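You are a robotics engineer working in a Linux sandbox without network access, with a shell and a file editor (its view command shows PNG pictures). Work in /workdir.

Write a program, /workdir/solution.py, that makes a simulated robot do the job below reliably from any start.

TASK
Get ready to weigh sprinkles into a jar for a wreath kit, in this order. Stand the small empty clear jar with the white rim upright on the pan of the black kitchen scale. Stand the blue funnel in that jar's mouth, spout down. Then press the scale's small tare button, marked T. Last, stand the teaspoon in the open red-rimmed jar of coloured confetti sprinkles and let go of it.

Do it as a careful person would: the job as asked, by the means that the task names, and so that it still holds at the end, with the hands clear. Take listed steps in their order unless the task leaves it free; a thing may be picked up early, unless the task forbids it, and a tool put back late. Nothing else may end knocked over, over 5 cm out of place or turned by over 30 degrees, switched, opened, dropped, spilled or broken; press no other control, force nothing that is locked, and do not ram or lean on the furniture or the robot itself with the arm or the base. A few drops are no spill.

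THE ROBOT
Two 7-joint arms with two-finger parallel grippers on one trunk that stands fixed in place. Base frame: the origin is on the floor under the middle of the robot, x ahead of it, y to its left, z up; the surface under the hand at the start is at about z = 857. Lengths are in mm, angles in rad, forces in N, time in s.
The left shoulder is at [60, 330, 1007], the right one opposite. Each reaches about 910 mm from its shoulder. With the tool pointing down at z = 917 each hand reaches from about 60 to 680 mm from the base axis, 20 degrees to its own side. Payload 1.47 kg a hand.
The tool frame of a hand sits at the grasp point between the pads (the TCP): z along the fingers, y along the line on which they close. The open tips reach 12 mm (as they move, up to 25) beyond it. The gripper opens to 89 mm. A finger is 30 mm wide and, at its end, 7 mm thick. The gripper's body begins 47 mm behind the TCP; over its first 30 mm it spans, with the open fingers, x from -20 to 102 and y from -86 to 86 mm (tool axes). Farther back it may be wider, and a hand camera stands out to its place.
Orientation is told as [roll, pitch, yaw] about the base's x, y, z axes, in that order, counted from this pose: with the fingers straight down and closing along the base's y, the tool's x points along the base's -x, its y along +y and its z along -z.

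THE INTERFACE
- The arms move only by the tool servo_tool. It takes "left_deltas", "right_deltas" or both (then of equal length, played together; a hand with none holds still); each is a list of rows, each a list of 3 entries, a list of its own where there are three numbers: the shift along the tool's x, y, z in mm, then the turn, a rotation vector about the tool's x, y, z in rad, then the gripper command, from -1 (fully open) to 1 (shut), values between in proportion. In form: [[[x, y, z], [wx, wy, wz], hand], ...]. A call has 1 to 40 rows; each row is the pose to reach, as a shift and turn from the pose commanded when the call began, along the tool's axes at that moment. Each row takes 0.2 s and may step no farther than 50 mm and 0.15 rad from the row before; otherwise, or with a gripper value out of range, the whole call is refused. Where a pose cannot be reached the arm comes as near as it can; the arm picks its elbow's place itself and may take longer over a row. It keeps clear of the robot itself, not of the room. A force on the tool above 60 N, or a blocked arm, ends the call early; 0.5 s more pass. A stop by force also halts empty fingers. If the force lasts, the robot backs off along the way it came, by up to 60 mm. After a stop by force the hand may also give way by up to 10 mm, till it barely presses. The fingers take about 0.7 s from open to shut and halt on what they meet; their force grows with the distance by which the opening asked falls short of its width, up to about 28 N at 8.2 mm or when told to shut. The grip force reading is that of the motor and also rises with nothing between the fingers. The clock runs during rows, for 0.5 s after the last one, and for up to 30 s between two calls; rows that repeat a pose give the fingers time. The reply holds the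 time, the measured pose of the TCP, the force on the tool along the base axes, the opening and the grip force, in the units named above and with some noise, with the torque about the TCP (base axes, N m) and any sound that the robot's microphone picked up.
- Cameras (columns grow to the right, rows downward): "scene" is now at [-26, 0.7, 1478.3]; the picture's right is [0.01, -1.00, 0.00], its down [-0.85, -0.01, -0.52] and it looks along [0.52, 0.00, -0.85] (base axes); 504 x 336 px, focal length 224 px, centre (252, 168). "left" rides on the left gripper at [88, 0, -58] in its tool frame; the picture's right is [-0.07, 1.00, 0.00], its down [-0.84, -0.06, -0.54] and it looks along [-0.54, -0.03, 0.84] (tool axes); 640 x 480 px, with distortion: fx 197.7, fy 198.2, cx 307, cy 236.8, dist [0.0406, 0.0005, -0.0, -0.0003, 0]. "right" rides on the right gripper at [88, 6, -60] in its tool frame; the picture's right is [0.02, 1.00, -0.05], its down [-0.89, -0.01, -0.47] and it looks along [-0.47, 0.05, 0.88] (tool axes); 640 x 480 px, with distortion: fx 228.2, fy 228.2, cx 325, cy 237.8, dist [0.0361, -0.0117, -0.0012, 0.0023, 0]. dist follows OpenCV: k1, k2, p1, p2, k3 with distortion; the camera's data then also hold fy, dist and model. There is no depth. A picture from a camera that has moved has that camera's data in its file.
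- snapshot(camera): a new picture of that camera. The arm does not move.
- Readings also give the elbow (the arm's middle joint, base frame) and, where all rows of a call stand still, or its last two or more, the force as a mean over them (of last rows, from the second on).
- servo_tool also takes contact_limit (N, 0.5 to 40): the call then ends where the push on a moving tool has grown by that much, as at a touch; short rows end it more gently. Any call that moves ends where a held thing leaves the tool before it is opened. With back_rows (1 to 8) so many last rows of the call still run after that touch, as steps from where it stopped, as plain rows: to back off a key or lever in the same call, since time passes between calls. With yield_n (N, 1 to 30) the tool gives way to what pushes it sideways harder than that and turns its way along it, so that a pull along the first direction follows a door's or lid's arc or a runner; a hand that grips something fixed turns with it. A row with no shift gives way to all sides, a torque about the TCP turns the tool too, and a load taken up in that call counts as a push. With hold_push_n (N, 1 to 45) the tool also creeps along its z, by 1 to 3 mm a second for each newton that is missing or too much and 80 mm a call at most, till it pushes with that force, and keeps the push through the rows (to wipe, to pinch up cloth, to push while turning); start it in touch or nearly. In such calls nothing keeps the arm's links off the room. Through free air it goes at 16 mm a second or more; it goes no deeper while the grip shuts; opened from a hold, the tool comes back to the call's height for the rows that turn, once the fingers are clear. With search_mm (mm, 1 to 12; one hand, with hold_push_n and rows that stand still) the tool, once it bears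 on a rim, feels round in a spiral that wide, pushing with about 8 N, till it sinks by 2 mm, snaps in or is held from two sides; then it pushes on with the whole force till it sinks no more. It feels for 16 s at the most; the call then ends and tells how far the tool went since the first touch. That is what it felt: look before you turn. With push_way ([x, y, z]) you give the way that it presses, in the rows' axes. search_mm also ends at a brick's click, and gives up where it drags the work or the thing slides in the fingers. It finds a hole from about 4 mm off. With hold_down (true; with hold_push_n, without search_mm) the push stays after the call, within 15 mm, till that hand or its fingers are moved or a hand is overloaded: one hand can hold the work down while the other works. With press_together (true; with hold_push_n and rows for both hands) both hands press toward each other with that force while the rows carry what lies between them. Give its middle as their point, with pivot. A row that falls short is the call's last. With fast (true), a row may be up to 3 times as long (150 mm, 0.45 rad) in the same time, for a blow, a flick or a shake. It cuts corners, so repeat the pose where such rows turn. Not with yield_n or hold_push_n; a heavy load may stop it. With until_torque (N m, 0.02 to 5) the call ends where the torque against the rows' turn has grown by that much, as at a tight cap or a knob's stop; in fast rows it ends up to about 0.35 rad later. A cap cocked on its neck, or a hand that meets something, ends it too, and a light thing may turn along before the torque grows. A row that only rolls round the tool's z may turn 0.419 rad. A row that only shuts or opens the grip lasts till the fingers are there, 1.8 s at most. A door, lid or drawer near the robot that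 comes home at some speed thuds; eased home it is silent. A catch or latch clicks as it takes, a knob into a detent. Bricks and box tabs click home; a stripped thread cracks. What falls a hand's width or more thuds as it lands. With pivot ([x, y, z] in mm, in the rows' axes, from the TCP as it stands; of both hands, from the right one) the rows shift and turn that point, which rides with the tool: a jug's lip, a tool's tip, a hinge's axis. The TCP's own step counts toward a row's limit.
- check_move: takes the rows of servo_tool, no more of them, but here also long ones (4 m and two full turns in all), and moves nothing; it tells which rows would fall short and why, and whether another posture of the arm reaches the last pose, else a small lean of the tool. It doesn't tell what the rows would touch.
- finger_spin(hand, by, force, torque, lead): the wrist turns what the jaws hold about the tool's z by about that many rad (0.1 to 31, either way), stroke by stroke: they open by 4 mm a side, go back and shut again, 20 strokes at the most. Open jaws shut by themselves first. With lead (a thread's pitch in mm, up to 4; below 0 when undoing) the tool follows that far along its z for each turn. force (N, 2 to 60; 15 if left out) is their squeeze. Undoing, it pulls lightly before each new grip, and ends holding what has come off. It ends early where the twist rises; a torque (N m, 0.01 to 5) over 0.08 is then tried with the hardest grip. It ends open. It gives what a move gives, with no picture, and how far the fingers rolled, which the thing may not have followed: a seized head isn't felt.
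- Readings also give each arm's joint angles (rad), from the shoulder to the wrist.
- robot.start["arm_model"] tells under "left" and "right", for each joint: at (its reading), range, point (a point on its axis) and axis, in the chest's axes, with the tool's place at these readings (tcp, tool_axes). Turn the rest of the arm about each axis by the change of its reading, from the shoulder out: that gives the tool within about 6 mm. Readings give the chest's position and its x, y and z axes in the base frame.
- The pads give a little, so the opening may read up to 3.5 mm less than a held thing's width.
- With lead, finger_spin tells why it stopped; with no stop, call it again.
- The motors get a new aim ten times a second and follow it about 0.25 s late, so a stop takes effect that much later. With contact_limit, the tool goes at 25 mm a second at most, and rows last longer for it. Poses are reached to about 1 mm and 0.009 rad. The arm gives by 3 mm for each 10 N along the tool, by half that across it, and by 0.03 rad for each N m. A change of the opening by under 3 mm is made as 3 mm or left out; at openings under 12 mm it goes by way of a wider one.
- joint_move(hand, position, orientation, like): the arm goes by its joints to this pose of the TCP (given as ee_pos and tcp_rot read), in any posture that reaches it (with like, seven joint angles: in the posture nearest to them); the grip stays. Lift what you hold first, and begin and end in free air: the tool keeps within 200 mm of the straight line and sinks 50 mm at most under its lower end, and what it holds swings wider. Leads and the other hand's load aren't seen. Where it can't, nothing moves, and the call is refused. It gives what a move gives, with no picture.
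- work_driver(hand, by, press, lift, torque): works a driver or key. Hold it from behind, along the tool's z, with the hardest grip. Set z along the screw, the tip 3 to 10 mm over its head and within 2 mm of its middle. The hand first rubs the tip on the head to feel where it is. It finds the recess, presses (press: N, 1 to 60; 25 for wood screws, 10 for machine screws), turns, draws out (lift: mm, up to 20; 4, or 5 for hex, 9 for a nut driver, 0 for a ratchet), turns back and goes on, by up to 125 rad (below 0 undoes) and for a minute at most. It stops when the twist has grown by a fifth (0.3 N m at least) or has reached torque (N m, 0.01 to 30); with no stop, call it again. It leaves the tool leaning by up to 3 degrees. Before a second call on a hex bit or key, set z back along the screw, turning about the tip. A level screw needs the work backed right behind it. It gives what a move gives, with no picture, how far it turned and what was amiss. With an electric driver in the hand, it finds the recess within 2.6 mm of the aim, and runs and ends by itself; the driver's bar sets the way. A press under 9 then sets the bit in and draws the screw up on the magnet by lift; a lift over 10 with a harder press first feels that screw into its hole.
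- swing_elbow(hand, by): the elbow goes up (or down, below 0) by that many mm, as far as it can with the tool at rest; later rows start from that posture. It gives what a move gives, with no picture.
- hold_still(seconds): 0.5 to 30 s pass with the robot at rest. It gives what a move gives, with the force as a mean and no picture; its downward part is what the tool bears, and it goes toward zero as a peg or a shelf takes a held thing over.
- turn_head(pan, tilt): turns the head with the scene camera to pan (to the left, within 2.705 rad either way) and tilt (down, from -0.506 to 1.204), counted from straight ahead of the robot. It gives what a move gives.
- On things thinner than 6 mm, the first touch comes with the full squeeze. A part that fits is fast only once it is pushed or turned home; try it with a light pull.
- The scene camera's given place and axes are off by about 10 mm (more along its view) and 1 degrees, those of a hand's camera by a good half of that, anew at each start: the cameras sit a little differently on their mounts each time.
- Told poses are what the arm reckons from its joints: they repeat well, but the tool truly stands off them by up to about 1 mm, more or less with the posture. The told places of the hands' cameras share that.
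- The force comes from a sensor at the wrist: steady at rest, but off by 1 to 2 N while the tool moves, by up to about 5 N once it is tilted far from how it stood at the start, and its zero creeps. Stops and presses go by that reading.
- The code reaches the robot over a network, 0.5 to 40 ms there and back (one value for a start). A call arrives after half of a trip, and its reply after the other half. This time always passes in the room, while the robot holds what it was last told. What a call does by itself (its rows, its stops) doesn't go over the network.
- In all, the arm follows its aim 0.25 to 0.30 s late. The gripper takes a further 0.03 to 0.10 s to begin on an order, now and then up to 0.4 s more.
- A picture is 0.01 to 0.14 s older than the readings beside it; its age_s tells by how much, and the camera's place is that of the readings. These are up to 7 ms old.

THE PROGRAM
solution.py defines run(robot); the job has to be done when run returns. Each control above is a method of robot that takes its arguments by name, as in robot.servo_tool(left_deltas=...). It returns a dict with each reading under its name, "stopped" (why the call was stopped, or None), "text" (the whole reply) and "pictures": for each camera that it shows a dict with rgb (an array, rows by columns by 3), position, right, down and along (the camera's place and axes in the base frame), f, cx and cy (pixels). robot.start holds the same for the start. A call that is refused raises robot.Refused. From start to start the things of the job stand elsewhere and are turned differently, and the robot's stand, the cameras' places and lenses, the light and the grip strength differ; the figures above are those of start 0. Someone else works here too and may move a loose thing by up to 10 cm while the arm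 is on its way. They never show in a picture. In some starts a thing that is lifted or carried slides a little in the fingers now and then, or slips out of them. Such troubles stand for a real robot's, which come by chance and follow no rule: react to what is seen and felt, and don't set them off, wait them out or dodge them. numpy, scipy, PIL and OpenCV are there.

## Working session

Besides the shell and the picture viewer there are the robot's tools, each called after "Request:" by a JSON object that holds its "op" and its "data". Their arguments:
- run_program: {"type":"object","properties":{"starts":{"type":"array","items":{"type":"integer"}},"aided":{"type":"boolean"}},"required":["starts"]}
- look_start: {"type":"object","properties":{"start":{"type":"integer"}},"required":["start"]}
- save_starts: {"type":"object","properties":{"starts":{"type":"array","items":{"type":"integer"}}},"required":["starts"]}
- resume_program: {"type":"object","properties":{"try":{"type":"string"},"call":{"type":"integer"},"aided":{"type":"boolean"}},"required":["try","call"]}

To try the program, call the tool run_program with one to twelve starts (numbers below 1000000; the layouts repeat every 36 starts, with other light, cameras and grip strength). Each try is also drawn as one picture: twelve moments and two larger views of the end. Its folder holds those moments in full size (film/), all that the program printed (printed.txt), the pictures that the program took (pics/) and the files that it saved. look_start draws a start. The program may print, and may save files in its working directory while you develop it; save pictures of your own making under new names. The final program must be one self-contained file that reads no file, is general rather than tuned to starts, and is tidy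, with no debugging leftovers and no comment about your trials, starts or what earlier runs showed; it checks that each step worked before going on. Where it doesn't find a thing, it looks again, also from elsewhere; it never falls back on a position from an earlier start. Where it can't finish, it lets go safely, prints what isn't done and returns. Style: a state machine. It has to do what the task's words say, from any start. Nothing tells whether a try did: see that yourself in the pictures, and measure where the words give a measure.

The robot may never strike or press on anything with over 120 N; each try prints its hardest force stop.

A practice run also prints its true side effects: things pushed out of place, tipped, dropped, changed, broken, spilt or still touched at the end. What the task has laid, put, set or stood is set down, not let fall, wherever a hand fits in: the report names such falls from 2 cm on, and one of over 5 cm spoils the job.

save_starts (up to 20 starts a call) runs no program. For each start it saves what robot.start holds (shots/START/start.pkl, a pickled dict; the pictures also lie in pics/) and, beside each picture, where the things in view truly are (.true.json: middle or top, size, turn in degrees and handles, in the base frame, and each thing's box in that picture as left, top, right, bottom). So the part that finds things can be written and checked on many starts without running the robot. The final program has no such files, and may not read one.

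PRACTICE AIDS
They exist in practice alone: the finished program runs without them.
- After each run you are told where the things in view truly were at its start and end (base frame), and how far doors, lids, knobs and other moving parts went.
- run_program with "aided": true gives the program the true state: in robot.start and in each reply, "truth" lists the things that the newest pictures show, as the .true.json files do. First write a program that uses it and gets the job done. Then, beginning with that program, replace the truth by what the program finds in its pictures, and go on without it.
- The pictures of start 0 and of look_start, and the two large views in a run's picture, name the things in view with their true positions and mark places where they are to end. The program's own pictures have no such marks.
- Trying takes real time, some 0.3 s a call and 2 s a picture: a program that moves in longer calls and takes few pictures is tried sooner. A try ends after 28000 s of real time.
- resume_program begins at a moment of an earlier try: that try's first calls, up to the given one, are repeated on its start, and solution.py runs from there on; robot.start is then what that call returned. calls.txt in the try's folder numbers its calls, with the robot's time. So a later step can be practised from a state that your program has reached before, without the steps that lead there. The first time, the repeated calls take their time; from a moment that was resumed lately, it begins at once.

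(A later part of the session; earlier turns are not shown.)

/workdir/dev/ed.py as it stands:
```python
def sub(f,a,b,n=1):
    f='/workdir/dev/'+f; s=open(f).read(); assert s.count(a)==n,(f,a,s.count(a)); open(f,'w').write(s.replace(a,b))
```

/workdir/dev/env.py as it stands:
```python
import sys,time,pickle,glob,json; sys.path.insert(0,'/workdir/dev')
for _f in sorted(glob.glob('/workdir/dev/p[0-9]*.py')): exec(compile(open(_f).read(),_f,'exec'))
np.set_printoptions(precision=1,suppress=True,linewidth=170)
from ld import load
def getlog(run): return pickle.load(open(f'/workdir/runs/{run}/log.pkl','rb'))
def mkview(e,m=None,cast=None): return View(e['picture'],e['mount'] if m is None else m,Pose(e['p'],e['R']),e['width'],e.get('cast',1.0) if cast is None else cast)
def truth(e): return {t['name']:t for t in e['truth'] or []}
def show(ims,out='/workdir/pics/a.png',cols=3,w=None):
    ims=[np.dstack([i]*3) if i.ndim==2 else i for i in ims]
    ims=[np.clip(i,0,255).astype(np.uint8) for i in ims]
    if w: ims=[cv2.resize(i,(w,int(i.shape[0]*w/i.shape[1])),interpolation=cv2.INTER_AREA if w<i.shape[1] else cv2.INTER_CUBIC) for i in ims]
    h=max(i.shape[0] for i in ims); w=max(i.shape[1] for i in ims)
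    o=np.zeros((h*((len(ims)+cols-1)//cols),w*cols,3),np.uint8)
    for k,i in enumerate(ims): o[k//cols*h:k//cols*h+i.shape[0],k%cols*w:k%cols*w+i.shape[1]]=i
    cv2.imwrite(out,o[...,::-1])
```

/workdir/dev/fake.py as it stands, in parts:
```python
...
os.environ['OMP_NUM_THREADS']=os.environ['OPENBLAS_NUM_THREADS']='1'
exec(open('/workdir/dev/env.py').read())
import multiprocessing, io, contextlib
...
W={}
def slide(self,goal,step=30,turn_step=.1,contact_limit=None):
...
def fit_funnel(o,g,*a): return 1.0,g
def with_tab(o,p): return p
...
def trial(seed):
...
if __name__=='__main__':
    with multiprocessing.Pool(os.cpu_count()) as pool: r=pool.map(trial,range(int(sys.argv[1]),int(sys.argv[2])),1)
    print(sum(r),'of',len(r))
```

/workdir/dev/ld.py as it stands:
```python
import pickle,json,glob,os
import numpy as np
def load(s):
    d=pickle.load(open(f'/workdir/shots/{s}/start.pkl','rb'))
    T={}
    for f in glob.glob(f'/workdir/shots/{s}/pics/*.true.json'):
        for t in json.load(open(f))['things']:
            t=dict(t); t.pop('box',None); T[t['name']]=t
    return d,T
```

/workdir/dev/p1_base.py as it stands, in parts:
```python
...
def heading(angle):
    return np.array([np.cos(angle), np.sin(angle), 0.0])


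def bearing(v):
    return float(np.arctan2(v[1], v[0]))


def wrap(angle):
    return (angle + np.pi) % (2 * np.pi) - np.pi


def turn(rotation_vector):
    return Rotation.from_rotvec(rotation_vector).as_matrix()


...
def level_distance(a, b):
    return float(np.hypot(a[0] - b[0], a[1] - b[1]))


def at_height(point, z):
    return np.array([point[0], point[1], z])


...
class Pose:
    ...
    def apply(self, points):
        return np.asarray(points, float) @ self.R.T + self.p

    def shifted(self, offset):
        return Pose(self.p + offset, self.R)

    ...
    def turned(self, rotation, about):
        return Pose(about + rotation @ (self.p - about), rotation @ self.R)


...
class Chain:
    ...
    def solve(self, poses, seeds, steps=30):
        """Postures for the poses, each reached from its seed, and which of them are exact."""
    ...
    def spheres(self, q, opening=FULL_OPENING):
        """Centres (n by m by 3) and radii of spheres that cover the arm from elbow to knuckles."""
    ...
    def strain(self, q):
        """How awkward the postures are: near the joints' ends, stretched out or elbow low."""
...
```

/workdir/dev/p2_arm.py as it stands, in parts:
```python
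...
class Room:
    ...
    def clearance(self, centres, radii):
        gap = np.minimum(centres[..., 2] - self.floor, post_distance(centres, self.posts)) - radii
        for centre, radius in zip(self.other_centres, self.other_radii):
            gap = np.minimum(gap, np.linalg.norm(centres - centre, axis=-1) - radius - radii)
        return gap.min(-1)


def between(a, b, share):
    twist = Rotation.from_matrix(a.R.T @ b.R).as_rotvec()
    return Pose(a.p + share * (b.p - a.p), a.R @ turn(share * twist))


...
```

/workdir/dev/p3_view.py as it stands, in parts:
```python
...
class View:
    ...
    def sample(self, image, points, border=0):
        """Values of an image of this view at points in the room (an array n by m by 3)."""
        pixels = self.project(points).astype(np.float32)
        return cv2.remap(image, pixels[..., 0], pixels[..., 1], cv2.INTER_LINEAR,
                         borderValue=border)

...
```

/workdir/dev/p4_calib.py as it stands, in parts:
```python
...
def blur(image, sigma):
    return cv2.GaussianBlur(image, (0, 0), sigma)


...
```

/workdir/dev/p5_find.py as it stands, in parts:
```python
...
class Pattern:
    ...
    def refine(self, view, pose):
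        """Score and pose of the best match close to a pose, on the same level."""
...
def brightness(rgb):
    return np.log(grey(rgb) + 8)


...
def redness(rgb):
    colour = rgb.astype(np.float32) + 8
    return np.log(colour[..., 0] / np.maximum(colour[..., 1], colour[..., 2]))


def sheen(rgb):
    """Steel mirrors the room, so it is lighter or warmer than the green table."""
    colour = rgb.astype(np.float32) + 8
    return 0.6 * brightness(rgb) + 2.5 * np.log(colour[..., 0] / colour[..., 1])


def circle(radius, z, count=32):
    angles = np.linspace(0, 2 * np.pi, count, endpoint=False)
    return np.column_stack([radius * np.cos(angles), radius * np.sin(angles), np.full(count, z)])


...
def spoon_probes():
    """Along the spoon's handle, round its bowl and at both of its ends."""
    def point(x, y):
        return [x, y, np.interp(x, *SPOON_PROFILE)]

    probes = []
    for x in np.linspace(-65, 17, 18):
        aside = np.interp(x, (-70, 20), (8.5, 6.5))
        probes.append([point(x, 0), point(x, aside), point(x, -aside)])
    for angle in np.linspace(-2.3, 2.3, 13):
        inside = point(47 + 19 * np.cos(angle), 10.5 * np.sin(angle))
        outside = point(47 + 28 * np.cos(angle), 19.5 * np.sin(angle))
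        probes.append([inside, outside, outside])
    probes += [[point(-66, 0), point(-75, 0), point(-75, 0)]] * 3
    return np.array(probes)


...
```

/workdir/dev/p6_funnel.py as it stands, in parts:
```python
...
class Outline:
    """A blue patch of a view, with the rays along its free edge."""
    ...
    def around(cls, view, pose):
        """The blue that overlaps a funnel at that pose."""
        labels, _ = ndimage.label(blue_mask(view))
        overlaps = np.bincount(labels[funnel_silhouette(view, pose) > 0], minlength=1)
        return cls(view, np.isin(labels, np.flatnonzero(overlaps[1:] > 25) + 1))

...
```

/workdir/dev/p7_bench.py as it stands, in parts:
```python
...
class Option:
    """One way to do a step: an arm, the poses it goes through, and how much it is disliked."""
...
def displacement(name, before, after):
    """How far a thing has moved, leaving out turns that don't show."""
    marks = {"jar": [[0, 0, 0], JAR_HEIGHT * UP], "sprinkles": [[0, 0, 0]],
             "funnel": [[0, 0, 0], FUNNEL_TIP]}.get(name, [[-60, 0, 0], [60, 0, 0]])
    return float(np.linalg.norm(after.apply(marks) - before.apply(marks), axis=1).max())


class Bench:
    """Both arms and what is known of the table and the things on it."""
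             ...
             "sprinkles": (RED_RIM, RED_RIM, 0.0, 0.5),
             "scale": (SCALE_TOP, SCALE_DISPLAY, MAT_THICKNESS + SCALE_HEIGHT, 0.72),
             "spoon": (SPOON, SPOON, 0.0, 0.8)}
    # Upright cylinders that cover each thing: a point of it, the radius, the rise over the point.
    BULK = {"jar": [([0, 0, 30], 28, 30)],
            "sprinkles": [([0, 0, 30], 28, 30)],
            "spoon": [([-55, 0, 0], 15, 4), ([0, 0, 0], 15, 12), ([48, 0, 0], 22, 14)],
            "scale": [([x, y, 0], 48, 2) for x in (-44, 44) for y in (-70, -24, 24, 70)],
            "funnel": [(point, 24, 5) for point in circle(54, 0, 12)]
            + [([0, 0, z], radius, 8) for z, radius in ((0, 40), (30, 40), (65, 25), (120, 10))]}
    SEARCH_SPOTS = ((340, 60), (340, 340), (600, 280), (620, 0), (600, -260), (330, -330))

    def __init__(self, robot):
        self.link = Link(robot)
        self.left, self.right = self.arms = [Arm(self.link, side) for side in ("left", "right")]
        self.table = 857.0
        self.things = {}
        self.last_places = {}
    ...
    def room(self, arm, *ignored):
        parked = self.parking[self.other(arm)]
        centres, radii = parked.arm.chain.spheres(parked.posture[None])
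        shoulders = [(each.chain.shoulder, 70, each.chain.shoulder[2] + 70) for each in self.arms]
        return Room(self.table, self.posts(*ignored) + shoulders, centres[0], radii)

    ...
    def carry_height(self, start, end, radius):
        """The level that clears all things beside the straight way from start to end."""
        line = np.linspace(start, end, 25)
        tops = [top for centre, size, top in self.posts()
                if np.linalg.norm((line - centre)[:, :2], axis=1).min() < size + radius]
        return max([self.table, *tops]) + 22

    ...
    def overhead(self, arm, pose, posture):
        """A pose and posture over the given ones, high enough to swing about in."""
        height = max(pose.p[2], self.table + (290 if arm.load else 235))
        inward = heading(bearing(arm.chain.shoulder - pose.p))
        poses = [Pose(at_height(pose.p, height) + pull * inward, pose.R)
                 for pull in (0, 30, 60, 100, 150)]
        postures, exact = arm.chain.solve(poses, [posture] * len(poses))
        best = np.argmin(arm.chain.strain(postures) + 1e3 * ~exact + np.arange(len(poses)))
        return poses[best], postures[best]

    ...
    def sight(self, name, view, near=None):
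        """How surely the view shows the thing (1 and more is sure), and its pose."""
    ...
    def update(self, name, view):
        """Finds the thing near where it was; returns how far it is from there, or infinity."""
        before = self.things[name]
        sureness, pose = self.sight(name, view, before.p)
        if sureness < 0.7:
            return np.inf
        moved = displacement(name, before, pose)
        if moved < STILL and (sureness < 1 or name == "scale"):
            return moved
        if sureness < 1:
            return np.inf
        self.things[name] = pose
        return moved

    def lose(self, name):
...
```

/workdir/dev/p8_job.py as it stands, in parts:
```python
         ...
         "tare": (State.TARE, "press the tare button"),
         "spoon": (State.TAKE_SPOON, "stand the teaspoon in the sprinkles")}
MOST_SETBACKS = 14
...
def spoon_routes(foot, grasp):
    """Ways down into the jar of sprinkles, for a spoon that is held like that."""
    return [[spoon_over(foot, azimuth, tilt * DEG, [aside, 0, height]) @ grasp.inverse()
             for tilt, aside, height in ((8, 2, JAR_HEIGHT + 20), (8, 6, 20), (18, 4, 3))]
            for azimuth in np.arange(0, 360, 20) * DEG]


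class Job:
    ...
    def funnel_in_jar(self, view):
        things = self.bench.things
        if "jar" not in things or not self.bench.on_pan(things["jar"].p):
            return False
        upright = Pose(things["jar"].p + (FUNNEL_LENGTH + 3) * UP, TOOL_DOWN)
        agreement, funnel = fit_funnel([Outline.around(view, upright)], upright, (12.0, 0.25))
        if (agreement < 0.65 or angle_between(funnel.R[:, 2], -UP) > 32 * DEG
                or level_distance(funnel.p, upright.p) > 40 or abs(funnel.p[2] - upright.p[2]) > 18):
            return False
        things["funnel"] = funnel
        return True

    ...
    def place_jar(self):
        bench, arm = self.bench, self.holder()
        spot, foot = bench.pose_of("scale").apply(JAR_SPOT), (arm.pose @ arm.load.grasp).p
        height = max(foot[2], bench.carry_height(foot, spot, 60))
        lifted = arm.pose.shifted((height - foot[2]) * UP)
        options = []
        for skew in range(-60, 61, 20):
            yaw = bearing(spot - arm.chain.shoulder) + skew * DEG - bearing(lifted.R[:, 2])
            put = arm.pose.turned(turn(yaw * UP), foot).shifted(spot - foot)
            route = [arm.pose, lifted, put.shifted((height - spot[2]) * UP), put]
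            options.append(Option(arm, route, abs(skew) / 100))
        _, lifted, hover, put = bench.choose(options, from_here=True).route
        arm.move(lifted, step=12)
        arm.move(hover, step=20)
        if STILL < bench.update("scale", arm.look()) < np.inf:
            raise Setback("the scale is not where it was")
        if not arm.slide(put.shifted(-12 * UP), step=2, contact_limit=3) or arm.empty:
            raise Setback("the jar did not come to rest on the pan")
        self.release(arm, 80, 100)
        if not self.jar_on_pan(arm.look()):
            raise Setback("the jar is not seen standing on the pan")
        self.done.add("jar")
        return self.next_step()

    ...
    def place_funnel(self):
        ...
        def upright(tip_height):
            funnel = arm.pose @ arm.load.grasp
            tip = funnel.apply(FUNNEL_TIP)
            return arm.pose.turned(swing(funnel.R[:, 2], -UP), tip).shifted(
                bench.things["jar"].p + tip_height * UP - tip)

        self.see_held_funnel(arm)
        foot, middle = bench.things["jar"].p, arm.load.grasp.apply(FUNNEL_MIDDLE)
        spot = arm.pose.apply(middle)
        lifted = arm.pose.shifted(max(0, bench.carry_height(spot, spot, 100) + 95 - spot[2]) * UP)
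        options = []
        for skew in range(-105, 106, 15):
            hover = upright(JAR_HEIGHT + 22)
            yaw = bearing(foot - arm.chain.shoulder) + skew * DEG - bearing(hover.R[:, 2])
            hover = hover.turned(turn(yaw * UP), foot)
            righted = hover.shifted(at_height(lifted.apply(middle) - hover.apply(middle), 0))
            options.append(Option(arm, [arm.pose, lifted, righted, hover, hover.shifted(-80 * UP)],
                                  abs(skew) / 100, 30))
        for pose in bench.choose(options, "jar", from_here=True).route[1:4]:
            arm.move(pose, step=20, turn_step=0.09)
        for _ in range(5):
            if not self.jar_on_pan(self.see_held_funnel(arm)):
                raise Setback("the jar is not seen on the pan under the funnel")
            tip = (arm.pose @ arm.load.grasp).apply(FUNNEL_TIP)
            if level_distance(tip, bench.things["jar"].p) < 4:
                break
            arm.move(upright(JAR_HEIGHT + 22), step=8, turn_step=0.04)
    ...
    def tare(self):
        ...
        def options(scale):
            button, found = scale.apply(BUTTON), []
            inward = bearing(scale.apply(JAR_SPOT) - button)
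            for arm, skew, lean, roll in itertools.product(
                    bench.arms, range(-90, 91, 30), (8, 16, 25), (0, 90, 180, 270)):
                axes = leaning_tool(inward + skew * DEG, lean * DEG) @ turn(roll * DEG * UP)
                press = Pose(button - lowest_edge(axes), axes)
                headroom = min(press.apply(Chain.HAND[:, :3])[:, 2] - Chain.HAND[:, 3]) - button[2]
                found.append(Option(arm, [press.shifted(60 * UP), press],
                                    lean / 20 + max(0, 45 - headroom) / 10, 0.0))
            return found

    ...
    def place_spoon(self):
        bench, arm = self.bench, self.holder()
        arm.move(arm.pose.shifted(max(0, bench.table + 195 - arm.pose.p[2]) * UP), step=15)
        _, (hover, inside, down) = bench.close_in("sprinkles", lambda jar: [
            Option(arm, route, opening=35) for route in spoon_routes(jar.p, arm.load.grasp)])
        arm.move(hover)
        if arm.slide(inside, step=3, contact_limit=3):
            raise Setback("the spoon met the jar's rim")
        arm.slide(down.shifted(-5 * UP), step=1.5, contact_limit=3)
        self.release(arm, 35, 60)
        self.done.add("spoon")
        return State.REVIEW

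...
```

```bash
cd /workdir; for s in 3 4 5; do echo == $s; sed -n 2p runs/008_start$s/log.txt; grep -A12 -m1 TAKE_SPOON runs/008_start$s/log.txt | grep -v plan; done; echo; grep -A28 -m1 HAND_OVER runs/008_start4/log.txt | grep -v plan; tail -30 /tmp/fake.txt
```

```text
== 3
   table 860.7 scale[ 591.6 -111.1  871.7] jar[644.9 250.2 892.7] funnel[ 378.1 -165.1  923.5] sprinkles[281.9 279.4 890.7] spoon[ 508.7 -371.2  867.9]
TAKE_SPOON t217.6 call133
   look#27 r [ 504.  -335.5  969.7] w40.0 Fz-0.4 
     update moved 14.2 score 1.10 spoon@[ 508.7 -357.3  867.9] err[ 145.7 -587.3   -0.1] tilt0
   look#28 r [ 506.2 -326.4  969.1] w40.0 Fz-0.1 
     update moved 105.7 score 1.13 spoon@[ 604.5 -373.2  867.9] err[ 241.5 -603.2   -0.1] tilt0
   look#29 r [ 606.7 -343.   969.9] w40.0 Fz-0.2 
     update moved 106.0 score 1.14 spoon@[ 511.8 -364.3  867.9] err[ 148.8 -594.3   -0.1] tilt0
   look#30 r [ 506.2 -329.2  970.2] w40.0 Fz0.0 
     update moved 128.5 score 1.15 spoon@[ 508.6 -355.4  867.9] err[ 145.6 -585.4   -0.1] tilt0
== 4
   table 854.3 scale[553.9 -59.9 865.3] jar[493.4 114.9 886.3] funnel[ 342.1 -262.6  916.9] sprinkles[307.9 409.3 884.3] spoon[ 511.5 -336.9  861.5]
TAKE_SPOON t271.6 call163
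   look#32 r [ 514.8 -372.9  962.8] w40.1 Fz0.0 
     update moved 1.6 score 1.14 spoon@[ 511.7 -336.6  861.5] err[ 267.7 -553.6    0.5] tilt0
   stop call171 t290.3 [515.6, -372.2, 884.6] stopped in row 16 (right hand): the force on the tool changed by as much as
  SETBACK the fingers shut to 0 mm, which is not the spoon
RECOVER t298.4 call173
REVIEW t306.6 call177
   look#33 l [ 537.5  -28.  1163. ] w88.7 Fz-0.8 
     jar_on_pan False sure 0.39 jar@[549.4 -32.4 904.3] err[ 0.4 -0.4  0.3] tilt0
     fit 0.92 tilt176.6 tip[551.  -40.3 882.5] funnel@[541.2 -36.6 944.9] err[ -6.8 -15.6   3.9] tilt180
     zero True
== 5
   table 865.5 scale[ 532.8 -210.8  876.5] jar[545.3 238.4 897.5] funnel[ 241.7 -406.6  928.1] sprinkles[278.2 137.  895.5] spoon[ 559.1 -464.6  872.7]
TAKE_SPOON t223.6 call136
   look#28 r [ 560.3 -500.2  974.4] w40.0 Fz0.6 
     update moved 152.7 score 1.15 spoon@[ 547.4 -386.   872.7] err[ 311.4 -404.    -0.3] tilt0
   look#29 r [ 572.2 -382.2  973.7] w40.0 Fz0.6 
     update moved 151.6 score 1.15 spoon@[ 633.3 -461.3  872.7] err[ 397.3 -479.3   -0.3] tilt0
   look#30 r [ 630.3 -497.1  974.5] w40.0 Fz0.6 
     update moved 163.7 score 1.06 spoon@[ 654.5 -383.5  872.7] err[ 418.5 -401.5   -0.3] tilt0
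   look#31 r [ 673.6 -383.6  971.5] w40.0 Fz0.6 
     update moved 203.1 score 1.02 spoon@[ 667.1 -518.4  872.7] err[ 431.1 -536.4   -0.3] tilt0

HAND_OVER t125.7 call76
   stop call77 t128.0 [345.8, -272.8, 1025.3] stopped in row 7 (right hand): the held thing left the tool; the commanded 
  SETBACK the right hand fell short of its goal (stopped in row 7 (right hand): the held thing left the tool; the commanded pose is now the measured one)
RECOVER t128.0 call77
REVIEW t136.4 call81
   look#16 r [ 537.5  -54.7 1163. ] w88.7 Fz0.0 
     jar_on_pan True sure 1.82 jar@[549.8 -31.8 904.3] err[ 0.8 -0.8  0.3] tilt0
     fit 0.00 tilt180.0 tip[549.8 -31.8 877.3] funnel@[539.8 -31.8 939.8] err[197.8 227.2  22.8] tilt0
     zero False
   look#17 r [ 556.2  -64.5 1163.6] w88.7 Fz-0.3 
     jar_on_pan True sure 1.82 jar@[549.7 -31.8 904.3] err[ 0.7 -0.8  0.3] tilt0
     fit 0.00 tilt180.0 tip[549.7 -31.8 877.3] funnel@[539.7 -31.8 939.8] err[197.7 227.2  22.8] tilt0
     zero False
   look#18 r [ 537.2  -31.1 1163.6] w88.7 Fz0.2 
     jar_on_pan True sure 1.82 jar@[549.6 -31.6 904.3] err[ 0.6 -0.6  0.3] tilt0
     fit 0.00 tilt180.0 tip[549.6 -31.6 877.3] funnel@[539.6 -31.6 939.8] err[197.6 227.4  22.8] tilt0
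     zero False
TAKE_FUNNEL t151.1 call92
   look#19 r [ 317.2 -278.2 1053.7] w88.7 Fz0.2 
   look#20 r [ 337.  -215.  1020.6] w88.7 Fz-0.1 
     update moved 0.5 score 1.30 funnel@[ 342.3 -258.8  917.3] err[0.3 0.2 0.3] tilt0
HAND_OVER t169.2 call103
   look#21 r [ 330.4 -319.9  955.4] w17.7 Fz-0.4 funnel@[ 328.3 -278.4  970.9] err[ 0.3 -0.4 -0.1] tilt98 inhand[-36.4   2.3  25.9]
   look#22 l [ 371.6 -172.7 1057.2] w44.8 Fz0.2 
12 FAIL take_spoon no clear way to do the step is in reach (5, 'take_jar') {'take_spoon': inf} sca[550 -59]68 jar[518 106]83 fun[ 352 -443]-37 spo[ 383 -128]-165 spr[246 123]150 3s
13 ok (-21, 'place_spoon') {} sca[ 572 -139]42 jar[689 169]89 fun[374 -98]-166 spo[361 257]11 spr[369 464]42 4s
16 ok (1, 'tare') {'tare': 7.4} sca[ 652 -112]59 jar[576  76]-16 fun[ 276 -265]147 spo[250  20]-83 spr[323 326]-151 5s
34 ok (1, 'tare') {'tare': 5.6} sca[654 -66]42 jar[574 348]33 fun[ 278 -221]-134 spo[278 151]3 spr[433 279]7 4s
51 ok (2, 'tare') {'tare': 6.0} sca[ 646 -178]92 jar[530 290]78 fun[ 380 -196]152 spo[315 224]-75 spr[258 359]145 4s
77 ok (0, 'tare') {'tare': 6.5} sca[ 625 -133]88 jar[560  93]140 fun[ 379 -453]135 spo[371 165]-143 spr[252 172]-47 4s
82 FAIL tare no clear way to do the step is in reach (5, 'take_jar') {'tare': inf} sca[654 -76]78 jar[734 131]-22 fun[ 260 -367]-17 spo[251  72]129 spr[435  37]38 2s
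81 ok (-4, 'place_spoon') {} sca[ 575 -195]-32 jar[634 146]-179 fun[ 310 -451]100 spo[233 227]-102 spr[322 475]119 4s
84 FAIL place_funnel no clear way to do the step is in reach (4, 'take_jar') {'place_funnel': inf} sca[617 -68]-90 jar[708  55]-95 fun[ 348 -376]102 spo[380 -45]138 spr[323 147]128 2s
87 ok (2, 'tare') {'tare': 5.1} sca[594 -90]62 jar[599 139]68 fun[ 325 -289]-97 spo[280 230]1 spr[231  40]-42 4s
93 FAIL tare no clear way to do the step is in reach (5, 'take_jar') {'tare': inf} sca[ 645 -191]69 jar[721 -20]70 fun[ 379 -382]-12 spo[407  96]113 spr[258 193]61 2s
104 FAIL tare no clear way to do the step is in reach (5, 'take_jar') {'tare': inf} sca[ 632 -106]78 jar[503 117]-89 fun[ 365 -324]-128 spo[ 377 -104]-166 spr[408 396]79 2s
106 ok (2, 'tare') {'tare': 5.2} sca[ 652 -227]44 jar[595 365]50 fun[ 281 -413]116 spo[235 118]25 spr[463  72]106 4s
107 FAIL place_spoon the right hand fell short of its goal (None) (5, 'take_jar') {} sca[ 651 -183]113 jar[497 346]104 fun[ 404 -280]87 spo[358 215]-42 spr[247 139]-153 4s
120 ok (2, 'tare') {} sca[ 634 -224]90 jar[646 202]-157 fun[ 326 -340]-7 spo[ 344 -117]170 spr[306  93]-158 5s
125 FAIL place_spoon the right hand fell short of its goal (None) (5, 'take_jar') {} sca[ 634 -143]140 jar[518   2]-79 fun[ 376 -141]116 spo[246 108]-96 spr[275 378]100 5s
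132 ok (1, 'take_spoon') {} sca[534 -86]-92 jar[708 311]-140 fun[ 325 -113]-11 spo[278 254]-12 spr[271 473]-145 5s
137 FAIL place_spoon the right hand fell short of its goal (None) (5, 'take_jar') {} sca[ 635 -184]154 jar[638 156]171 fun[ 331 -351]24 spo[315 194]-72 spr[416 244]65 4s
153 ok (1, 'tare') {'tare': 5.4} sca[ 645 -134]40 jar[701 120]-18 fun[ 294 -257]-29 spo[226 249]84 spr[239 403]137 4s
154 ok (1, 'tare') {'tare': 5.6} sca[ 596 -112]74 jar[523 341]28 fun[ 322 -139]-37 spo[265  27]-7 spr[433 214]0 4s
168 FAIL place_spoon the right hand fell short of its goal (None) (5, 'take_jar') {} sca[ 552 -227]-66 jar[687 212]125 fun[ 234 -293]37 spo[303 198]-71 spr[229  67]78 6s
173 FAIL place_spoon the right hand fell short of its goal (None) (5, 'take_jar') {} sca[ 524 -141]101 jar[602 101]-132 fun[ 377 -400]-40 spo[400 231]-37 spr[441  53]159 4s
174 ok (0, 'tare') {'tare': 5.4} sca[ 627 -196]54 jar[485 228]-102 fun[ 363 -476]-61 spo[260  99]-126 spr[258 477]14 4s
184 FAIL place_funnel no clear way to do the step is in reach (5, 'take_jar') {'place_funnel': inf} sca[ 517 -127]-43 jar[663 296]85 fun[ 295 -333]84 spo[356 126]-136 spr[222  96]104 3s
191 ok (0, 'tare') {'tare': 5.5} sca[651 -88]36 jar[577 208]-113 fun[ 274 -183]46 spo[329  91]-78 spr[371 470]-106 5s
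199 ok (0, 'place_spoon') {} sca[ 609 -122]27 jar[506 190]-1 fun[ 267 -462]127 spo[280 244]-28 spr[261 465]-60 5s
189 of 200
```

```bash
cd /workdir; cat > dev/t9.py <<'E'
exec(open('/workdir/dev/env.py').read())
# spoon: best true / best false score on survey views
ims=[]
for run in sys.argv[1:]:
    log=getlog(run); last={e['side']:e for e in log}; table=log[-1]['table']; T={}
    for e in log[:12]: T.update(truth(e))
    out=[]
    for i,e in enumerate(log[:12]):
        v=mkview(e,last[e['side']]['mount'],last[e['side']]['cast'])
        b=Bench.__new__(Bench); b.table=table; b.things={}
        s,p=b.sight('spoon',v)
        ok=level_distance(p.p,T['teaspoon']['centre'])<10 and abs(wrap(bearing(p.R[:,0])-T['teaspoon']['yaw']*DEG))<0.2
        out.append(('+' if ok else '-')+'%.2f'%s)
        if (s>0.95 and not ok) or (ok and i in(4,10)):
            x,y=np.meshgrid(np.arange(-100,100,.8),np.arange(-40,40,.8)); im=v.sample(v.rgb,p.apply(np.dstack([x,y,0*x+5]))); im=(255*(im/255.)**.6).astype(np.uint8)
            cv2.putText(im,out[-1],(2,14),0,.5,(255,255,0)); ims.append(im)
    print(run,*out)
show(ims,cols=6)
E
python3 dev/t9.py 005_start0 008_start{1,2,3,4,5,6}
```

```text
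005_start0 -1.24 -0.66 +0.81 +1.25 +1.25 -1.08 -0.68 +1.25 -0.87 -0.66 +1.25 +1.19
008_start1 -0.77 -0.66 -0.63 -0.65 +1.25 -1.25 -0.66 +0.93 -0.65 -0.62 +1.25 -0.59
008_start2 -0.68 -0.00 -0.56 +0.69 +1.25 -1.25 -0.00 +1.25 -0.58 -0.60 +1.25 +1.24
008_start3 -1.19 +1.11 +0.81 +0.97 +0.77 -1.16 +1.21 -0.68 -0.96 +1.17 -0.81 +1.25
008_start4 -1.17 -0.67 -0.88 -0.77 +1.25 -1.19 -0.66 -0.92 -0.94 -0.82 +1.25 +1.04
008_start5 -0.89 -0.64 -0.59 -0.54 +1.14 -1.23 -0.58 -0.56 -0.62 -0.57 +1.15 -0.99
008_start6 -1.14 -0.82 -0.64 -0.90 +1.24 +1.22 -0.60 +1.03 -0.55 -0.71 +1.24 -0.61
```

View /workdir/pics/a.png

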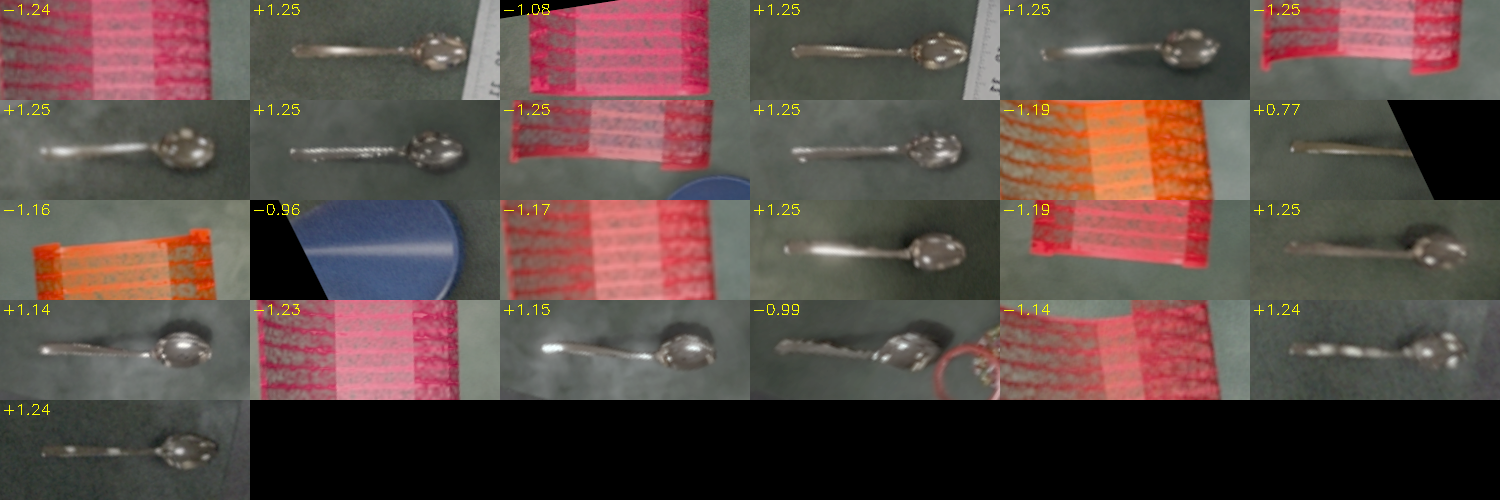

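```bash
cd /workdir/dev; python3 - <<'E'
from ed import sub
sub('p5_find.py','''    """Steel mirrors the room, so it is lighter or warmer than the green table."""
    colour = rgb.astype(np.float32) + 8
    return 0.6 * brightness(rgb) + 2.5 * np.log(colour[..., 0] / colour[..., 1])
''','''    """Steel is lighter or warmer than the green table; red and blue things are left out."""
    red, green, blue = np.moveaxis(rgb.astype(np.float32) + 8, -1, 0)
    gaudy = blur(((redness(rgb) > 0.35) | (blue > 1.5 * red)).astype(np.float32), 4) > 0.35
    return np.where(gaudy, np.nan, 0.6 * brightness(rgb) + 2.5 * np.log(red / green))
''')
sub('p5_find.py','''    for angle in np.linspace(-2.3, 2.3, 13):''','''    for x, aside in zip(np.linspace(-62, 10, 12), itertools.cycle((11, 14, 17, 20))):
        probes.append([point(x, 0), point(x, aside), point(x, -aside)])
    for angle in np.linspace(-2.3, 2.3, 13):''')
E
cd ..; python3 dev/t9.py 005_start0 008_start{1,2,3,4,5,6}; for s in 1 2 6; do echo == $s; sed -n '/^TARE/,$p' runs/008_start$s/log.txt | cut -c1-150 | grep -v "jar_on_pan"; done
```

```text
005_start0 -0.78 -0.62 -0.74 +1.25 +1.25 -0.89 -0.68 +1.25 -0.76 -0.60 +1.25 +1.21
008_start1 -0.57 -0.71 -0.61 -0.58 +1.25 +1.21 -0.81 -0.84 -0.57 -0.64 +1.25 -0.60
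008_start2 -0.64 -0.83 -0.51 -0.76 +1.25 -0.54 -0.57 +1.25 -0.60 -0.49 +1.25 +1.24
008_start3 -0.72 +1.15 +0.73 +0.99 +0.90 -0.71 +1.22 -0.60 -0.63 +1.19 -0.77 +1.25
008_start4 -0.58 -0.67 -0.98 -0.89 +1.25 -0.85 -0.73 -0.97 -0.93 -0.91 +1.25 +1.03
008_start5 -0.88 -0.60 -0.49 -0.51 +1.17 -0.92 -0.64 -0.50 -0.66 -0.50 +1.17 +1.06
008_start6 -0.90 -0.73 -0.62 -0.98 +1.24 +1.22 -0.70 +1.09 -0.46 -0.85 +1.24 -0.59
== 1
TARE t190.2 call115
   plan r az-94 lean25 cam-4 pen1.2 q[ 0.5  0.7 -0.2  1.1 -0.3  1.6  0.5]
   look#24 r [ 640.4 -150.2  971. ] w0.0 Fz-0.2 
     update moved inf score 0.74 scale@[ 551.3 -205.2  874.2] err[-0.7  0.8  0.2] tilt0
   plan r az14 lean25 cam14 pen0.1 q[ 0.2 -0.3 -0.   2.3  0.   0.8 -0. ]
   look#25 r [ 522.  -213.  1062.9] w88.9 Fz-0.1 
   plan r az-94 lean25 cam-4 pen1.2 q[ 0.5  0.7 -0.2  1.1 -0.3  1.6  0.5]
   look#26 r [ 641.  -151.9  971. ] w0.0 Fz-0.2 
     update moved 1.9 score 0.82 scale@[ 551.2 -205.4  874.2] err[-0.8  0.6  0.2] tilt0
   stop call137 t224.3 [640.7, -150.9, 908.0] stopped in row 21 (right hand): the force on the tool changed by as much as heard: click
   look#27 r [ 640.2 -152.   970. ] w0.0 Fz-0.4 
     zero None
REVIEW t227.2 call140
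   plan r az15 lean25 cam15 pen0.1 q[ 0.3 -0.3 -0.   2.   0.   1.1 -0. ]
   look#28 r [ 512.  -210.  1172.3] w88.9 Fz0.0 
     fit 0.92 tilt176.2 tip[ 529.6 -203.1  894.9] funnel@[ 518.7 -207.1  957.1] err[-11.3  14.9   7.1] tilt180
     zero True
   plan l az-23 lean25 cam-23 pen0.3 q[ 0.3 -0.8  0.1  2.3  0.1  1.1 -0.1]
   look#29 l [ 379.6  193.3 1142.5] w88.9 Fz0.3 
     update moved 1.4 score 1.74 sprinkles@[406.9 182.  893.2] err[-0.1 -0.   0.2] tilt0
     handle 0.30
TAKE_SPOON t238.0 call149
   plan r az-70 lean38 cam-70 pen0.2 q[ 1.1  0.1  0.1  2.  -0.4  1.6  2.6]
   look#30 r [265.4 -28.  972.2] w39.6 Fz0.0 
     update moved 1.6 score 1.25 spoon@[277.1 -61.3 870.4] err[-1.9  0.7  0.4] tilt0
   stop call157 t254.9 [264.5, -27.9, 892.4] stopped in row 17 (right hand): the force on the tool changed by as much as
PLACE_SPOON t262.4 call159
   plan r az140 lean34 cam-40 pen0.0 q[0.6 0.6 0.1 1.2 0.7 1.5 1.3]
   look#31 r [ 414.3  176.2 1051.6] w7.9 Fz-0.6 spoon@[ 400.6  187.1 1013. ] err[-0.4  0.1  2. ] tilt82 inhand[16.1  0.3 41. ]
     update moved 0.4 score 1.98 sprinkles@[406.5 182.  893.2] err[-0.5 -0.   0.2] tilt0
REVIEW t287.5 call170
   plan r az15 lean25 cam15 pen0.4 q[ 0.3 -0.3 -0.   2.   0.   1.1 -0. ]
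   look#32 r [ 511.9 -210.6 1172.5] w88.4 Fz-0.1 
     fit 0.92 tilt176.8 tip[ 529.6 -204.6  894.6] funnel@[ 518.7 -207.9  956.8] err[-11.3  14.1   6.8] tilt180
     zero True
   plan l az-23 lean25 cam-23 pen0.3 q[ 0.3 -0.8  0.1  2.3  0.1  1.1 -0.1]
   look#33 l [ 380.6  193.3 1142.3] w88.9 Fz0.4 
     update moved 7.1 score 1.76 sprinkles@[411.6 176.9 893.2] err[-0.4 -0.1  0.2] tilt0
     handle 0.99
END jar[524.0, -212.0, 913.0] tilt0 funnel[530.0, -222.0, 950.0] tilt180 spoon[394.0, 193.0, 928.0] tilt55 sprinkles[412.0, 177.0, 893.0] tilt0 scale[
== 2
TARE t186.3 call111
   plan r az-16 lean16 cam74 pen0.8 q[ 0.1 -0.3  0.1  2.4 -0.2  0.8 -1. ]
   look#23 r [ 482.6 -256.1  971.2] w0.0 Fz0.0 
     update moved 1.9 score 1.22 scale@[ 580.4 -225.2  873.3] err[-0.6 -0.2  0.3] tilt0
   stop call121 t206.3 [483.6, -255.7, 907.5] stopped in row 18 (right hand): the force on the tool changed by as much as heard: click
   look#24 r [ 483.2 -256.5  969.8] w0.0 Fz0.1 
     zero True
TAKE_SPOON t209.3 call124
   plan r az-60 lean38 cam-60 pen0.1 q[ 1.2  0.3 -0.   1.7 -0.5  1.6  2.4]
   look#25 r [321.5  64.7 971.2] w40.0 Fz-0.2 
     update moved 1.2 score 1.23 spoon@[338.3  34.6 869.5] err[-2.7  0.6  0.5] tilt0
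   stop call132 t226.8 [321.1, 65.6, 891.4] stopped in row 18 (right hand): the force on the tool changed by as much as
PLACE_SPOON t230.6 call134
   plan r az121 lean34 cam-60 pen0.0 q[0.7 0.5 0.1 1.3 0.7 1.2 1.6]
   look#26 r [ 439.6  216.6 1050.7] w8.1 Fz-0.4 spoon@[ 430.2  232.2 1012.3] err[-0.8  1.2  1.3] tilt82 inhand[15.2 -0.  40.3]
     update moved 1.1 score 2.00 sprinkles@[434.9 226.7 892.3] err[ 0.9 -1.3  0.3] tilt0
   stop call143 t250.2 [434.6, 228.6, 974.2] stopped in row 18 (right hand): the force on the tool changed by as much as
REVIEW t255.5 call145
   plan r az11 lean25 cam11 pen0.5 q[ 0.2 -0.2 -0.   1.8 -0.   1.1  0. ]
   look#27 r [ 576.3 -233.9 1171.2] w88.8 Fz0.1 
     fit 0.93 tilt167.1 tip[ 610.5 -200.1  899.1] funnel@[ 600.4 -214.   960. ] err[ 0.4 10.  11. ] tilt180
     zero None
   plan r az71 lean25 cam71 pen0.4 q[-0.1  0.1  0.   1.4  0.4  1.5 -1.3]
   look#28 r [ 589.9 -250.7 1170.6] w88.8 Fz-0.2 
     fit 0.86 tilt170.8 tip[ 606.2 -204.5  893.7] funnel@[ 597.5 -214.5  955.5] err[-2.5  9.5  6.5] tilt180
     zero True
   plan l az-15 lean25 cam-15 pen0.3 q[ 0.2 -0.7  0.1  2.3  0.1  1.1 -0.1]
   look#29 l [ 407.5  234.3 1141.3] w88.3 Fz-1.0 
     update moved 2.9 score 1.57 sprinkles@[432.9 228.8 892.3] err[-0.1 -0.2  0.3] tilt0
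     handle 1.00
END jar[611.0, -225.0, 912.0] tilt0 funnel[600.0, -224.0, 949.0] tilt180 spoon[421.0, 250.0, 927.0] tilt57 sprinkles[433.0, 229.0, 892.0] tilt0 scale[
== 6
TARE t184.8 call110
   plan r az56 lean16 cam-34 pen0.8 q[ 0.1 -0.2  0.   2.4  0.3  0.9  0.6]
   look#23 r [ 482.9 -232.5  967.4] w0.0 Fz0.3 
     update moved 2.6 score 0.99 scale@[ 572.4 -181.2  870.3] err[0.4 1.8 0.3] tilt0
   stop call120 t202.6 [484.4, -231.5, 904.5] stopped in row 19 (right hand): the force on the tool changed by as much as heard: click
   look#24 r [ 483.  -230.5  967.1] w0.0 Fz0.1 
     zero None
REVIEW t205.5 call123
   plan r az16 lean25 cam16 pen0.1 q[ 0.3 -0.1 -0.   1.8  0.   1.1 -0. ]
   look#25 r [ 568.2 -188.9 1168.3] w88.8 Fz0.9 
     fit 0.90 tilt170.5 tip[ 602.3 -158.2  894.3] funnel@[ 592.9 -168.5  956.1] err[-14.1  15.5  10.1] tilt180
     zero True
   plan l az-25 lean25 cam-25 pen0.3 q[ 0.4 -1.1  0.   2.5  0.1  1.3 -0.1]
   look#26 l [ 287.6  222.5 1138. ] w88.8 Fz-0.1 
     update moved 1.0 score 1.77 sprinkles@[312.8 209.1 889.3] err[0.8 0.1 0.3] tilt0
     handle 0.30
TAKE_SPOON t216.8 call133
   plan l az167 lean38 cam167 pen0.0 q[ 0.7  0.5  0.1  1.3  0.3  1.8 -2.6]
   look#27 l [337.4 -72.  968.4] w40.4 Fz-0.1 
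     update moved 1.5 score 1.20 spoon@[303.5 -64.8 866.5] err[ 3.5 -0.8  0.5] tilt0
   stop call140 t231.3 [338.4, -73.0, 887.9] stopped in row 17 (left hand): the force on the tool changed by as much as 
PLACE_SPOON t234.3 call142
   plan l az120 lean34 cam-60 pen0.0 q[ 0.7 -0.1  0.   1.9 -0.3  2.  -0.4]
   look#28 l [ 316.7  200.4 1047.5] w8.4 Fz0.2 spoon@[ 307.9  215.5 1008.6] err[-0.1  0.5  2.6] tilt82 inhand[16.5  0.2 41.7]
     update moved 0.5 score 2.00 sprinkles@[312.9 209.6 889.3] err[0.9 0.6 0.3] tilt0
   stop call151 t254.6 [313.3, 209.2, 973.9] stopped in row 16 (left hand): the force on the tool changed by as much as 
REVIEW t259.3 call153
   plan r az16 lean25 cam16 pen0.4 q[ 0.3 -0.1 -0.   1.8  0.   1.1 -0. ]
   look#29 r [ 569.  -188.8 1168.1] w88.8 Fz0.6 
     fit 0.91 tilt169.8 tip[ 601.6 -157.1  894.9] funnel@[ 592.6 -168.1  956.5] err[-14.4  15.9  10.5] tilt180
     zero True
   plan l az-25 lean25 cam-25 pen0.3 q[ 0.4 -1.1  0.   2.5  0.1  1.3 -0.1]
   look#30 l [ 287.4  221.9 1137.9] w88.8 Fz0.0 
     update moved 1.6 score 1.70 sprinkles@[311.4 210.1 889.3] err[ 0.4 -0.9  0.3] tilt0
     handle 0.97
END jar[600.0, -175.0, 909.0] tilt0 funnel[607.0, -184.0, 946.0] tilt180 spoon[298.0, 232.0, 925.0] tilt57 sprinkles[311.0, 211.0, 889.0] tilt0 scale[
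```

```bash
cd /workdir/dev; python3 - <<'E'
from ed import sub
sub('p7_bench.py','''        sureness, pose = self.sight(name, view, before.p)
        if sureness < 0.7:
            return np.inf
        moved = displacement(name, before, pose)
        if moved < STILL and (sureness < 1 or name == "scale"):
            return moved
        if sureness < 1:
            return np.inf
        self.things[name] = pose
        return moved
''','''        if name == "scale":
            score, pose = SCALE_DISPLAY.refine(view, before)
            if score > 0.55 and level_distance(pose.apply(DISPLAY), before.apply(DISPLAY)) < 5:
                return 0.0
        sureness, pose = self.sight(name, view, before.p)
        if sureness < 1:
            return np.inf
        self.things[name] = pose
        return displacement(name, before, pose)
''')
sub('p7_bench.py','''        best = np.argmin(arm.chain.strain(postures) + 1e3 * ~exact + np.arange(len(poses)))
''','''        crowding = np.maximum(0, 20 - self.room(arm).clearance(*arm.chain.spheres(postures))) / 4
        best = np.argmin(arm.chain.strain(postures) + crowding + 1e3 * ~exact + range(len(poses)))
''')
sub('p8_job.py',"bench.table + 195 - arm.pose.p[2]) * UP), step=15)","bench.table + 100 - arm.pose.p[2]) * UP), step=12)")
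sub('p8_job.py',"arm.slide(down.shifted(-5 * UP), step=1.5, contact_limit=3)","arm.slide(down, step=1.5, contact_limit=2.5)")
sub('p8_job.py',"((8, 2, JAR_HEIGHT + 20), (8, 6, 20), (18, 4, 3))","((8, 0, JAR_HEIGHT + 20), (8, 3, 20), (18, 4, 5))")
sub('p8_job.py',"range(-90, 91, 30), (8, 16, 25), (0, 90, 180, 270)","range(-120, 121, 30), (9, 18, 30, 42), (0, 90, 180, 270)")
sub('p8_job.py',"upright.p[2]) > 18)","upright.p[2]) > 28)")
sub('p8_job.py',"-UP) > 32 * DEG","-UP) > 35 * DEG")
sub('fake.py',"range(int(sys.argv[1]),int(sys.argv[2]))","eval(sys.argv[1])")
E
cd ..; python3 dev/fake.py "[13,16,34,51,77,82,81,93,104,107,125,137,168,173,174,191]" all | cut -c1-170
cat > /tmp/b.py <<'E'
import sys; sys.argv=['x']; __name__='m'
exec(open('/workdir/dev/fake.py').read())
_rr=rate_routes
def rate_routes(chain,routes,opening,room,near,from_near):
    r=_rr(chain,routes,opening,room,near,from_near)
    if not np.isfinite(r[0]).any() and W['state']=='place_funnel':
        for k in range(1,len(routes[0])+1): print(k,routes[7][k-1].p,_rr(chain,[x[:k] for x in routes],opening,room,near,from_near)[0])
    return r
for s in (84,184): trial(s)
E
python3 /tmp/b.py
```

```text
13 ok (3, 'place_spoon') {} sca[ 572 -139]42 jar[689 169]89 fun[374 -98]-166 spo[361 257]11 spr[369 464]42 4s
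16 ok (5, 'take_jar') {'tare': 5.4} sca[ 652 -112]59 jar[576  76]-16 fun[ 276 -265]147 spo[250  20]-83 spr[323 326]-151 4s
34 ok (5, 'take_jar') {} sca[654 -66]42 jar[574 348]33 fun[ 278 -221]-134 spo[278 151]3 spr[433 279]7 4s
51 ok (5, 'take_jar') {} sca[ 646 -178]92 jar[530 290]78 fun[ 380 -196]152 spo[315 224]-75 spr[258 359]145 4s
77 ok (5, 'take_jar') {} sca[ 625 -133]88 jar[560  93]140 fun[ 379 -453]135 spo[371 165]-143 spr[252 172]-47 4s
82 ok (5, 'take_jar') {} sca[654 -76]78 jar[734 131]-22 fun[ 260 -367]-17 spo[251  72]129 spr[435  37]38 4s
93 FAIL tare no clear way to do the step is in reach (5, 'take_jar') {'tare': inf} sca[ 645 -191]69 jar[721 -20]70 fun[ 379 -382]-12 spo[407  96]113 spr[258 193]61 3s
81 ok (5, 'take_jar') {} sca[ 575 -195]-32 jar[634 146]-179 fun[ 310 -451]100 spo[233 227]-102 spr[322 475]119 4s
104 ok (5, 'take_jar') {} sca[ 632 -106]78 jar[503 117]-89 fun[ 365 -324]-128 spo[ 377 -104]-166 spr[408 396]79 4s
107 ok (5, 'take_jar') {} sca[ 651 -183]113 jar[497 346]104 fun[ 404 -280]87 spo[358 215]-42 spr[247 139]-153 4s
125 ok (5, 'take_jar') {} sca[ 634 -143]140 jar[518   2]-79 fun[ 376 -141]116 spo[246 108]-96 spr[275 378]100 4s
137 ok (5, 'take_jar') {} sca[ 635 -184]154 jar[638 156]171 fun[ 331 -351]24 spo[315 194]-72 spr[416 244]65 4s
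168 ok (5, 'take_jar') {} sca[ 552 -227]-66 jar[687 212]125 fun[ 234 -293]37 spo[303 198]-71 spr[229  67]78 4s
173 ok (5, 'take_jar') {} sca[ 524 -141]101 jar[602 101]-132 fun[ 377 -400]-40 spo[400 231]-37 spr[441  53]159 4s
174 ok (7, 'take_jar') {} sca[ 627 -196]54 jar[485 228]-102 fun[ 363 -476]-61 spo[260  99]-126 spr[258 477]14 4s
191 ok (5, 'take_jar') {} sca[651 -88]36 jar[577 208]-113 fun[ 274 -183]46 spo[329  91]-78 spr[371 470]-106 4s
15 of 16
1 [ 371.3 -310.5 1016. ] [0.1 0.1 0.1 0.1 0.1 0.1 0.1 0.1 0.1 0.1 0.1 0.1 0.1 0.1 0.1]
2 [ 371.3 -310.5 1023. ] [0.1 0.1 0.1 0.1 0.1 0.1 0.1 0.1 0.1 0.1 0.1 0.1 0.1 0.1 0.1]
3 [ 284.7 -299.8 1074. ] [inf inf inf inf inf inf inf inf inf inf inf inf inf inf inf]
4 [ 600.2  -30.4 1074. ] [inf inf inf inf inf inf inf inf inf inf inf inf inf inf inf]
5 [600.2 -30.4 994. ] [inf inf inf inf inf inf inf inf inf inf inf inf inf inf inf]
84 FAIL place_funnel no clear way to do the step is in reach (4, 'take_jar') {'place_funnel': inf} sca[617 -68]-90 jar[708  55]-95 fun[ 348 -376]102 spo[380 -45]138 spr[323 147]128 2s
1 [ 369.5 -310.  1017.3] [0.1 0.1 0.1 0.1 0.1 0.1 0.1 0.1 0.1 0.1 0.1 0.1 0.1 0.1 0.1]
2 [ 369.5 -310.  1024.3] [0.1 0.1 0.1 0.1 0.1 0.1 0.1 0.1 0.1 0.1 0.1 0.1 0.1 0.1 0.1]
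3 [ 289.8 -293.2 1074. ] [inf inf inf inf inf inf inf inf inf inf inf inf inf inf inf]
4 [ 490.6  -64.3 1074. ] [inf inf inf inf inf inf inf inf inf inf inf inf inf inf inf]
5 [490.6 -64.3 994. ] [inf inf inf inf inf inf inf inf inf inf inf inf inf inf inf]
184 FAIL place_funnel no clear way to do the step is in reach (5, 'take_jar') {'place_funnel': inf} sca[ 517 -127]-43 jar[663 296]85 fun[ 295 -333]84 spo[356 126]-136 spr[222  96]104 2s
```

```bash
cd /workdir; cat > /tmp/b.py <<'E'
import sys; sys.argv=['x']; __name__='m'
exec(open('/workdir/dev/fake.py').read())
_rr=rate_routes
def rate_routes(chain,routes,opening,room,near,from_near):
    r=_rr(chain,routes,opening,room,near,from_near)
    if not np.isfinite(r[0]).any() and W['state']=='place_funnel':
        q=near[None]; print(q,chain.low,chain.high)
        for s in (.1,.25,.5,.75,1):
            q,ok=chain.solve([between(routes[7][1],routes[7][2],s)],q,7); print(q,ok,room.clearance(*chain.spheres(q,opening)))
    return r
for s in (84,): trial(s)
E
python3 /tmp/b.py
```

```text
[[0.6 0.8 0.4 1.2 0.8 1.2 0.7]] [-3.1 -2.  -3.1 -0.1 -3.1 -1.7 -3.1] [3.1 2.1 3.1 3.2 3.1 3.1 3.1]
[[0.7 0.8 0.4 1.  0.6 1.3 0.6]] [ True] [121.9]
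[[0.8 1.  0.4 0.6 0.4 1.6 0.5]] [ True] [128.2]
[[1.  1.1 0.3 0.3 0.  1.8 0.1]] [False] [86.5]
[[ 1.2  1.2  0.1 -0.  -0.2  1.9 -0.4]] [False] [74.4]
[[ 1.4  2.  -0.1 -0.  -0.5  2.5 -1.2]] [False] [-273.2]
84 FAIL place_funnel no clear way to do the step is in reach (4, 'take_jar') {'place_funnel': inf} sca[617 -68]-90 jar[708  55]-95 fun[ 348 -376]102 spo[380 -45]138 spr[323 147]128 1s
```

```bash
cd /workdir/dev; python3 - <<'E'
from ed import sub
sub('p7_bench.py','''[(point, 24, 5) for point in circle(54, 0, 12)]
''','''[(point, 20, 5) for point in [*circle(45, 0, 12), [62, 0, 0]]]
''')
sub('p8_job.py','''        agreement, funnel = fit_funnel([Outline.around(view, upright)], upright, (12.0, 0.25))
''','''        outline = Outline.around(view, upright)
        agreement, funnel = fit_funnel([outline], upright, (12.0, 0.25))
''')
sub('p8_job.py','''        things["funnel"] = funnel
        return True''','''        things["funnel"] = with_tab(outline, funnel)
        return True''')
sub('p8_job.py','''        lifted = arm.pose.shifted(max(0, bench.carry_height(spot, spot, 100) + 95 - spot[2]) * UP)
        options = []
        for skew in range(-105, 106, 15):
            hover = upright(JAR_HEIGHT + 22)
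            yaw = bearing(foot - arm.chain.shoulder) + skew * DEG - bearing(hover.R[:, 2])
            hover = hover.turned(turn(yaw * UP), foot)
            righted = hover.shifted(at_height(lifted.apply(middle) - hover.apply(middle), 0))
            options.append(Option(arm, [arm.pose, lifted, righted, hover, hover.shifted(-80 * UP)],
                                  abs(skew) / 100, 30))
''','''        options = []
        for skew, pull in itertools.product(range(-105, 106, 15), (0, 50, 100)):
            nearer = spot + pull * heading(bearing(arm.chain.shoulder - spot))
            lift = max(0, bench.carry_height(spot, nearer, 100) + 95 - spot[2])
            hover = upright(JAR_HEIGHT + 22)
            yaw = bearing(foot - arm.chain.shoulder) + skew * DEG - bearing(hover.R[:, 2])
            hover = hover.turned(turn(yaw * UP), foot)
            righted = hover.shifted(at_height(nearer - hover.apply(middle), 0))
            route = [arm.pose, arm.pose.shifted(lift * UP), righted, hover, hover.shifted(-80 * UP)]
            options.append(Option(arm, route, (abs(skew) + pull / 2 + lift) / 100, 30))
''')
E
cd ..; (python3 dev/fake.py "[84,184,93]+list(range(208,400))" > /tmp/fake.txt 2>&1; python3 dev/fake.py "range(400,500)" lying > /tmp/fake2.txt 2>&1) &
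sleep 1
```

```text
(no output)
```

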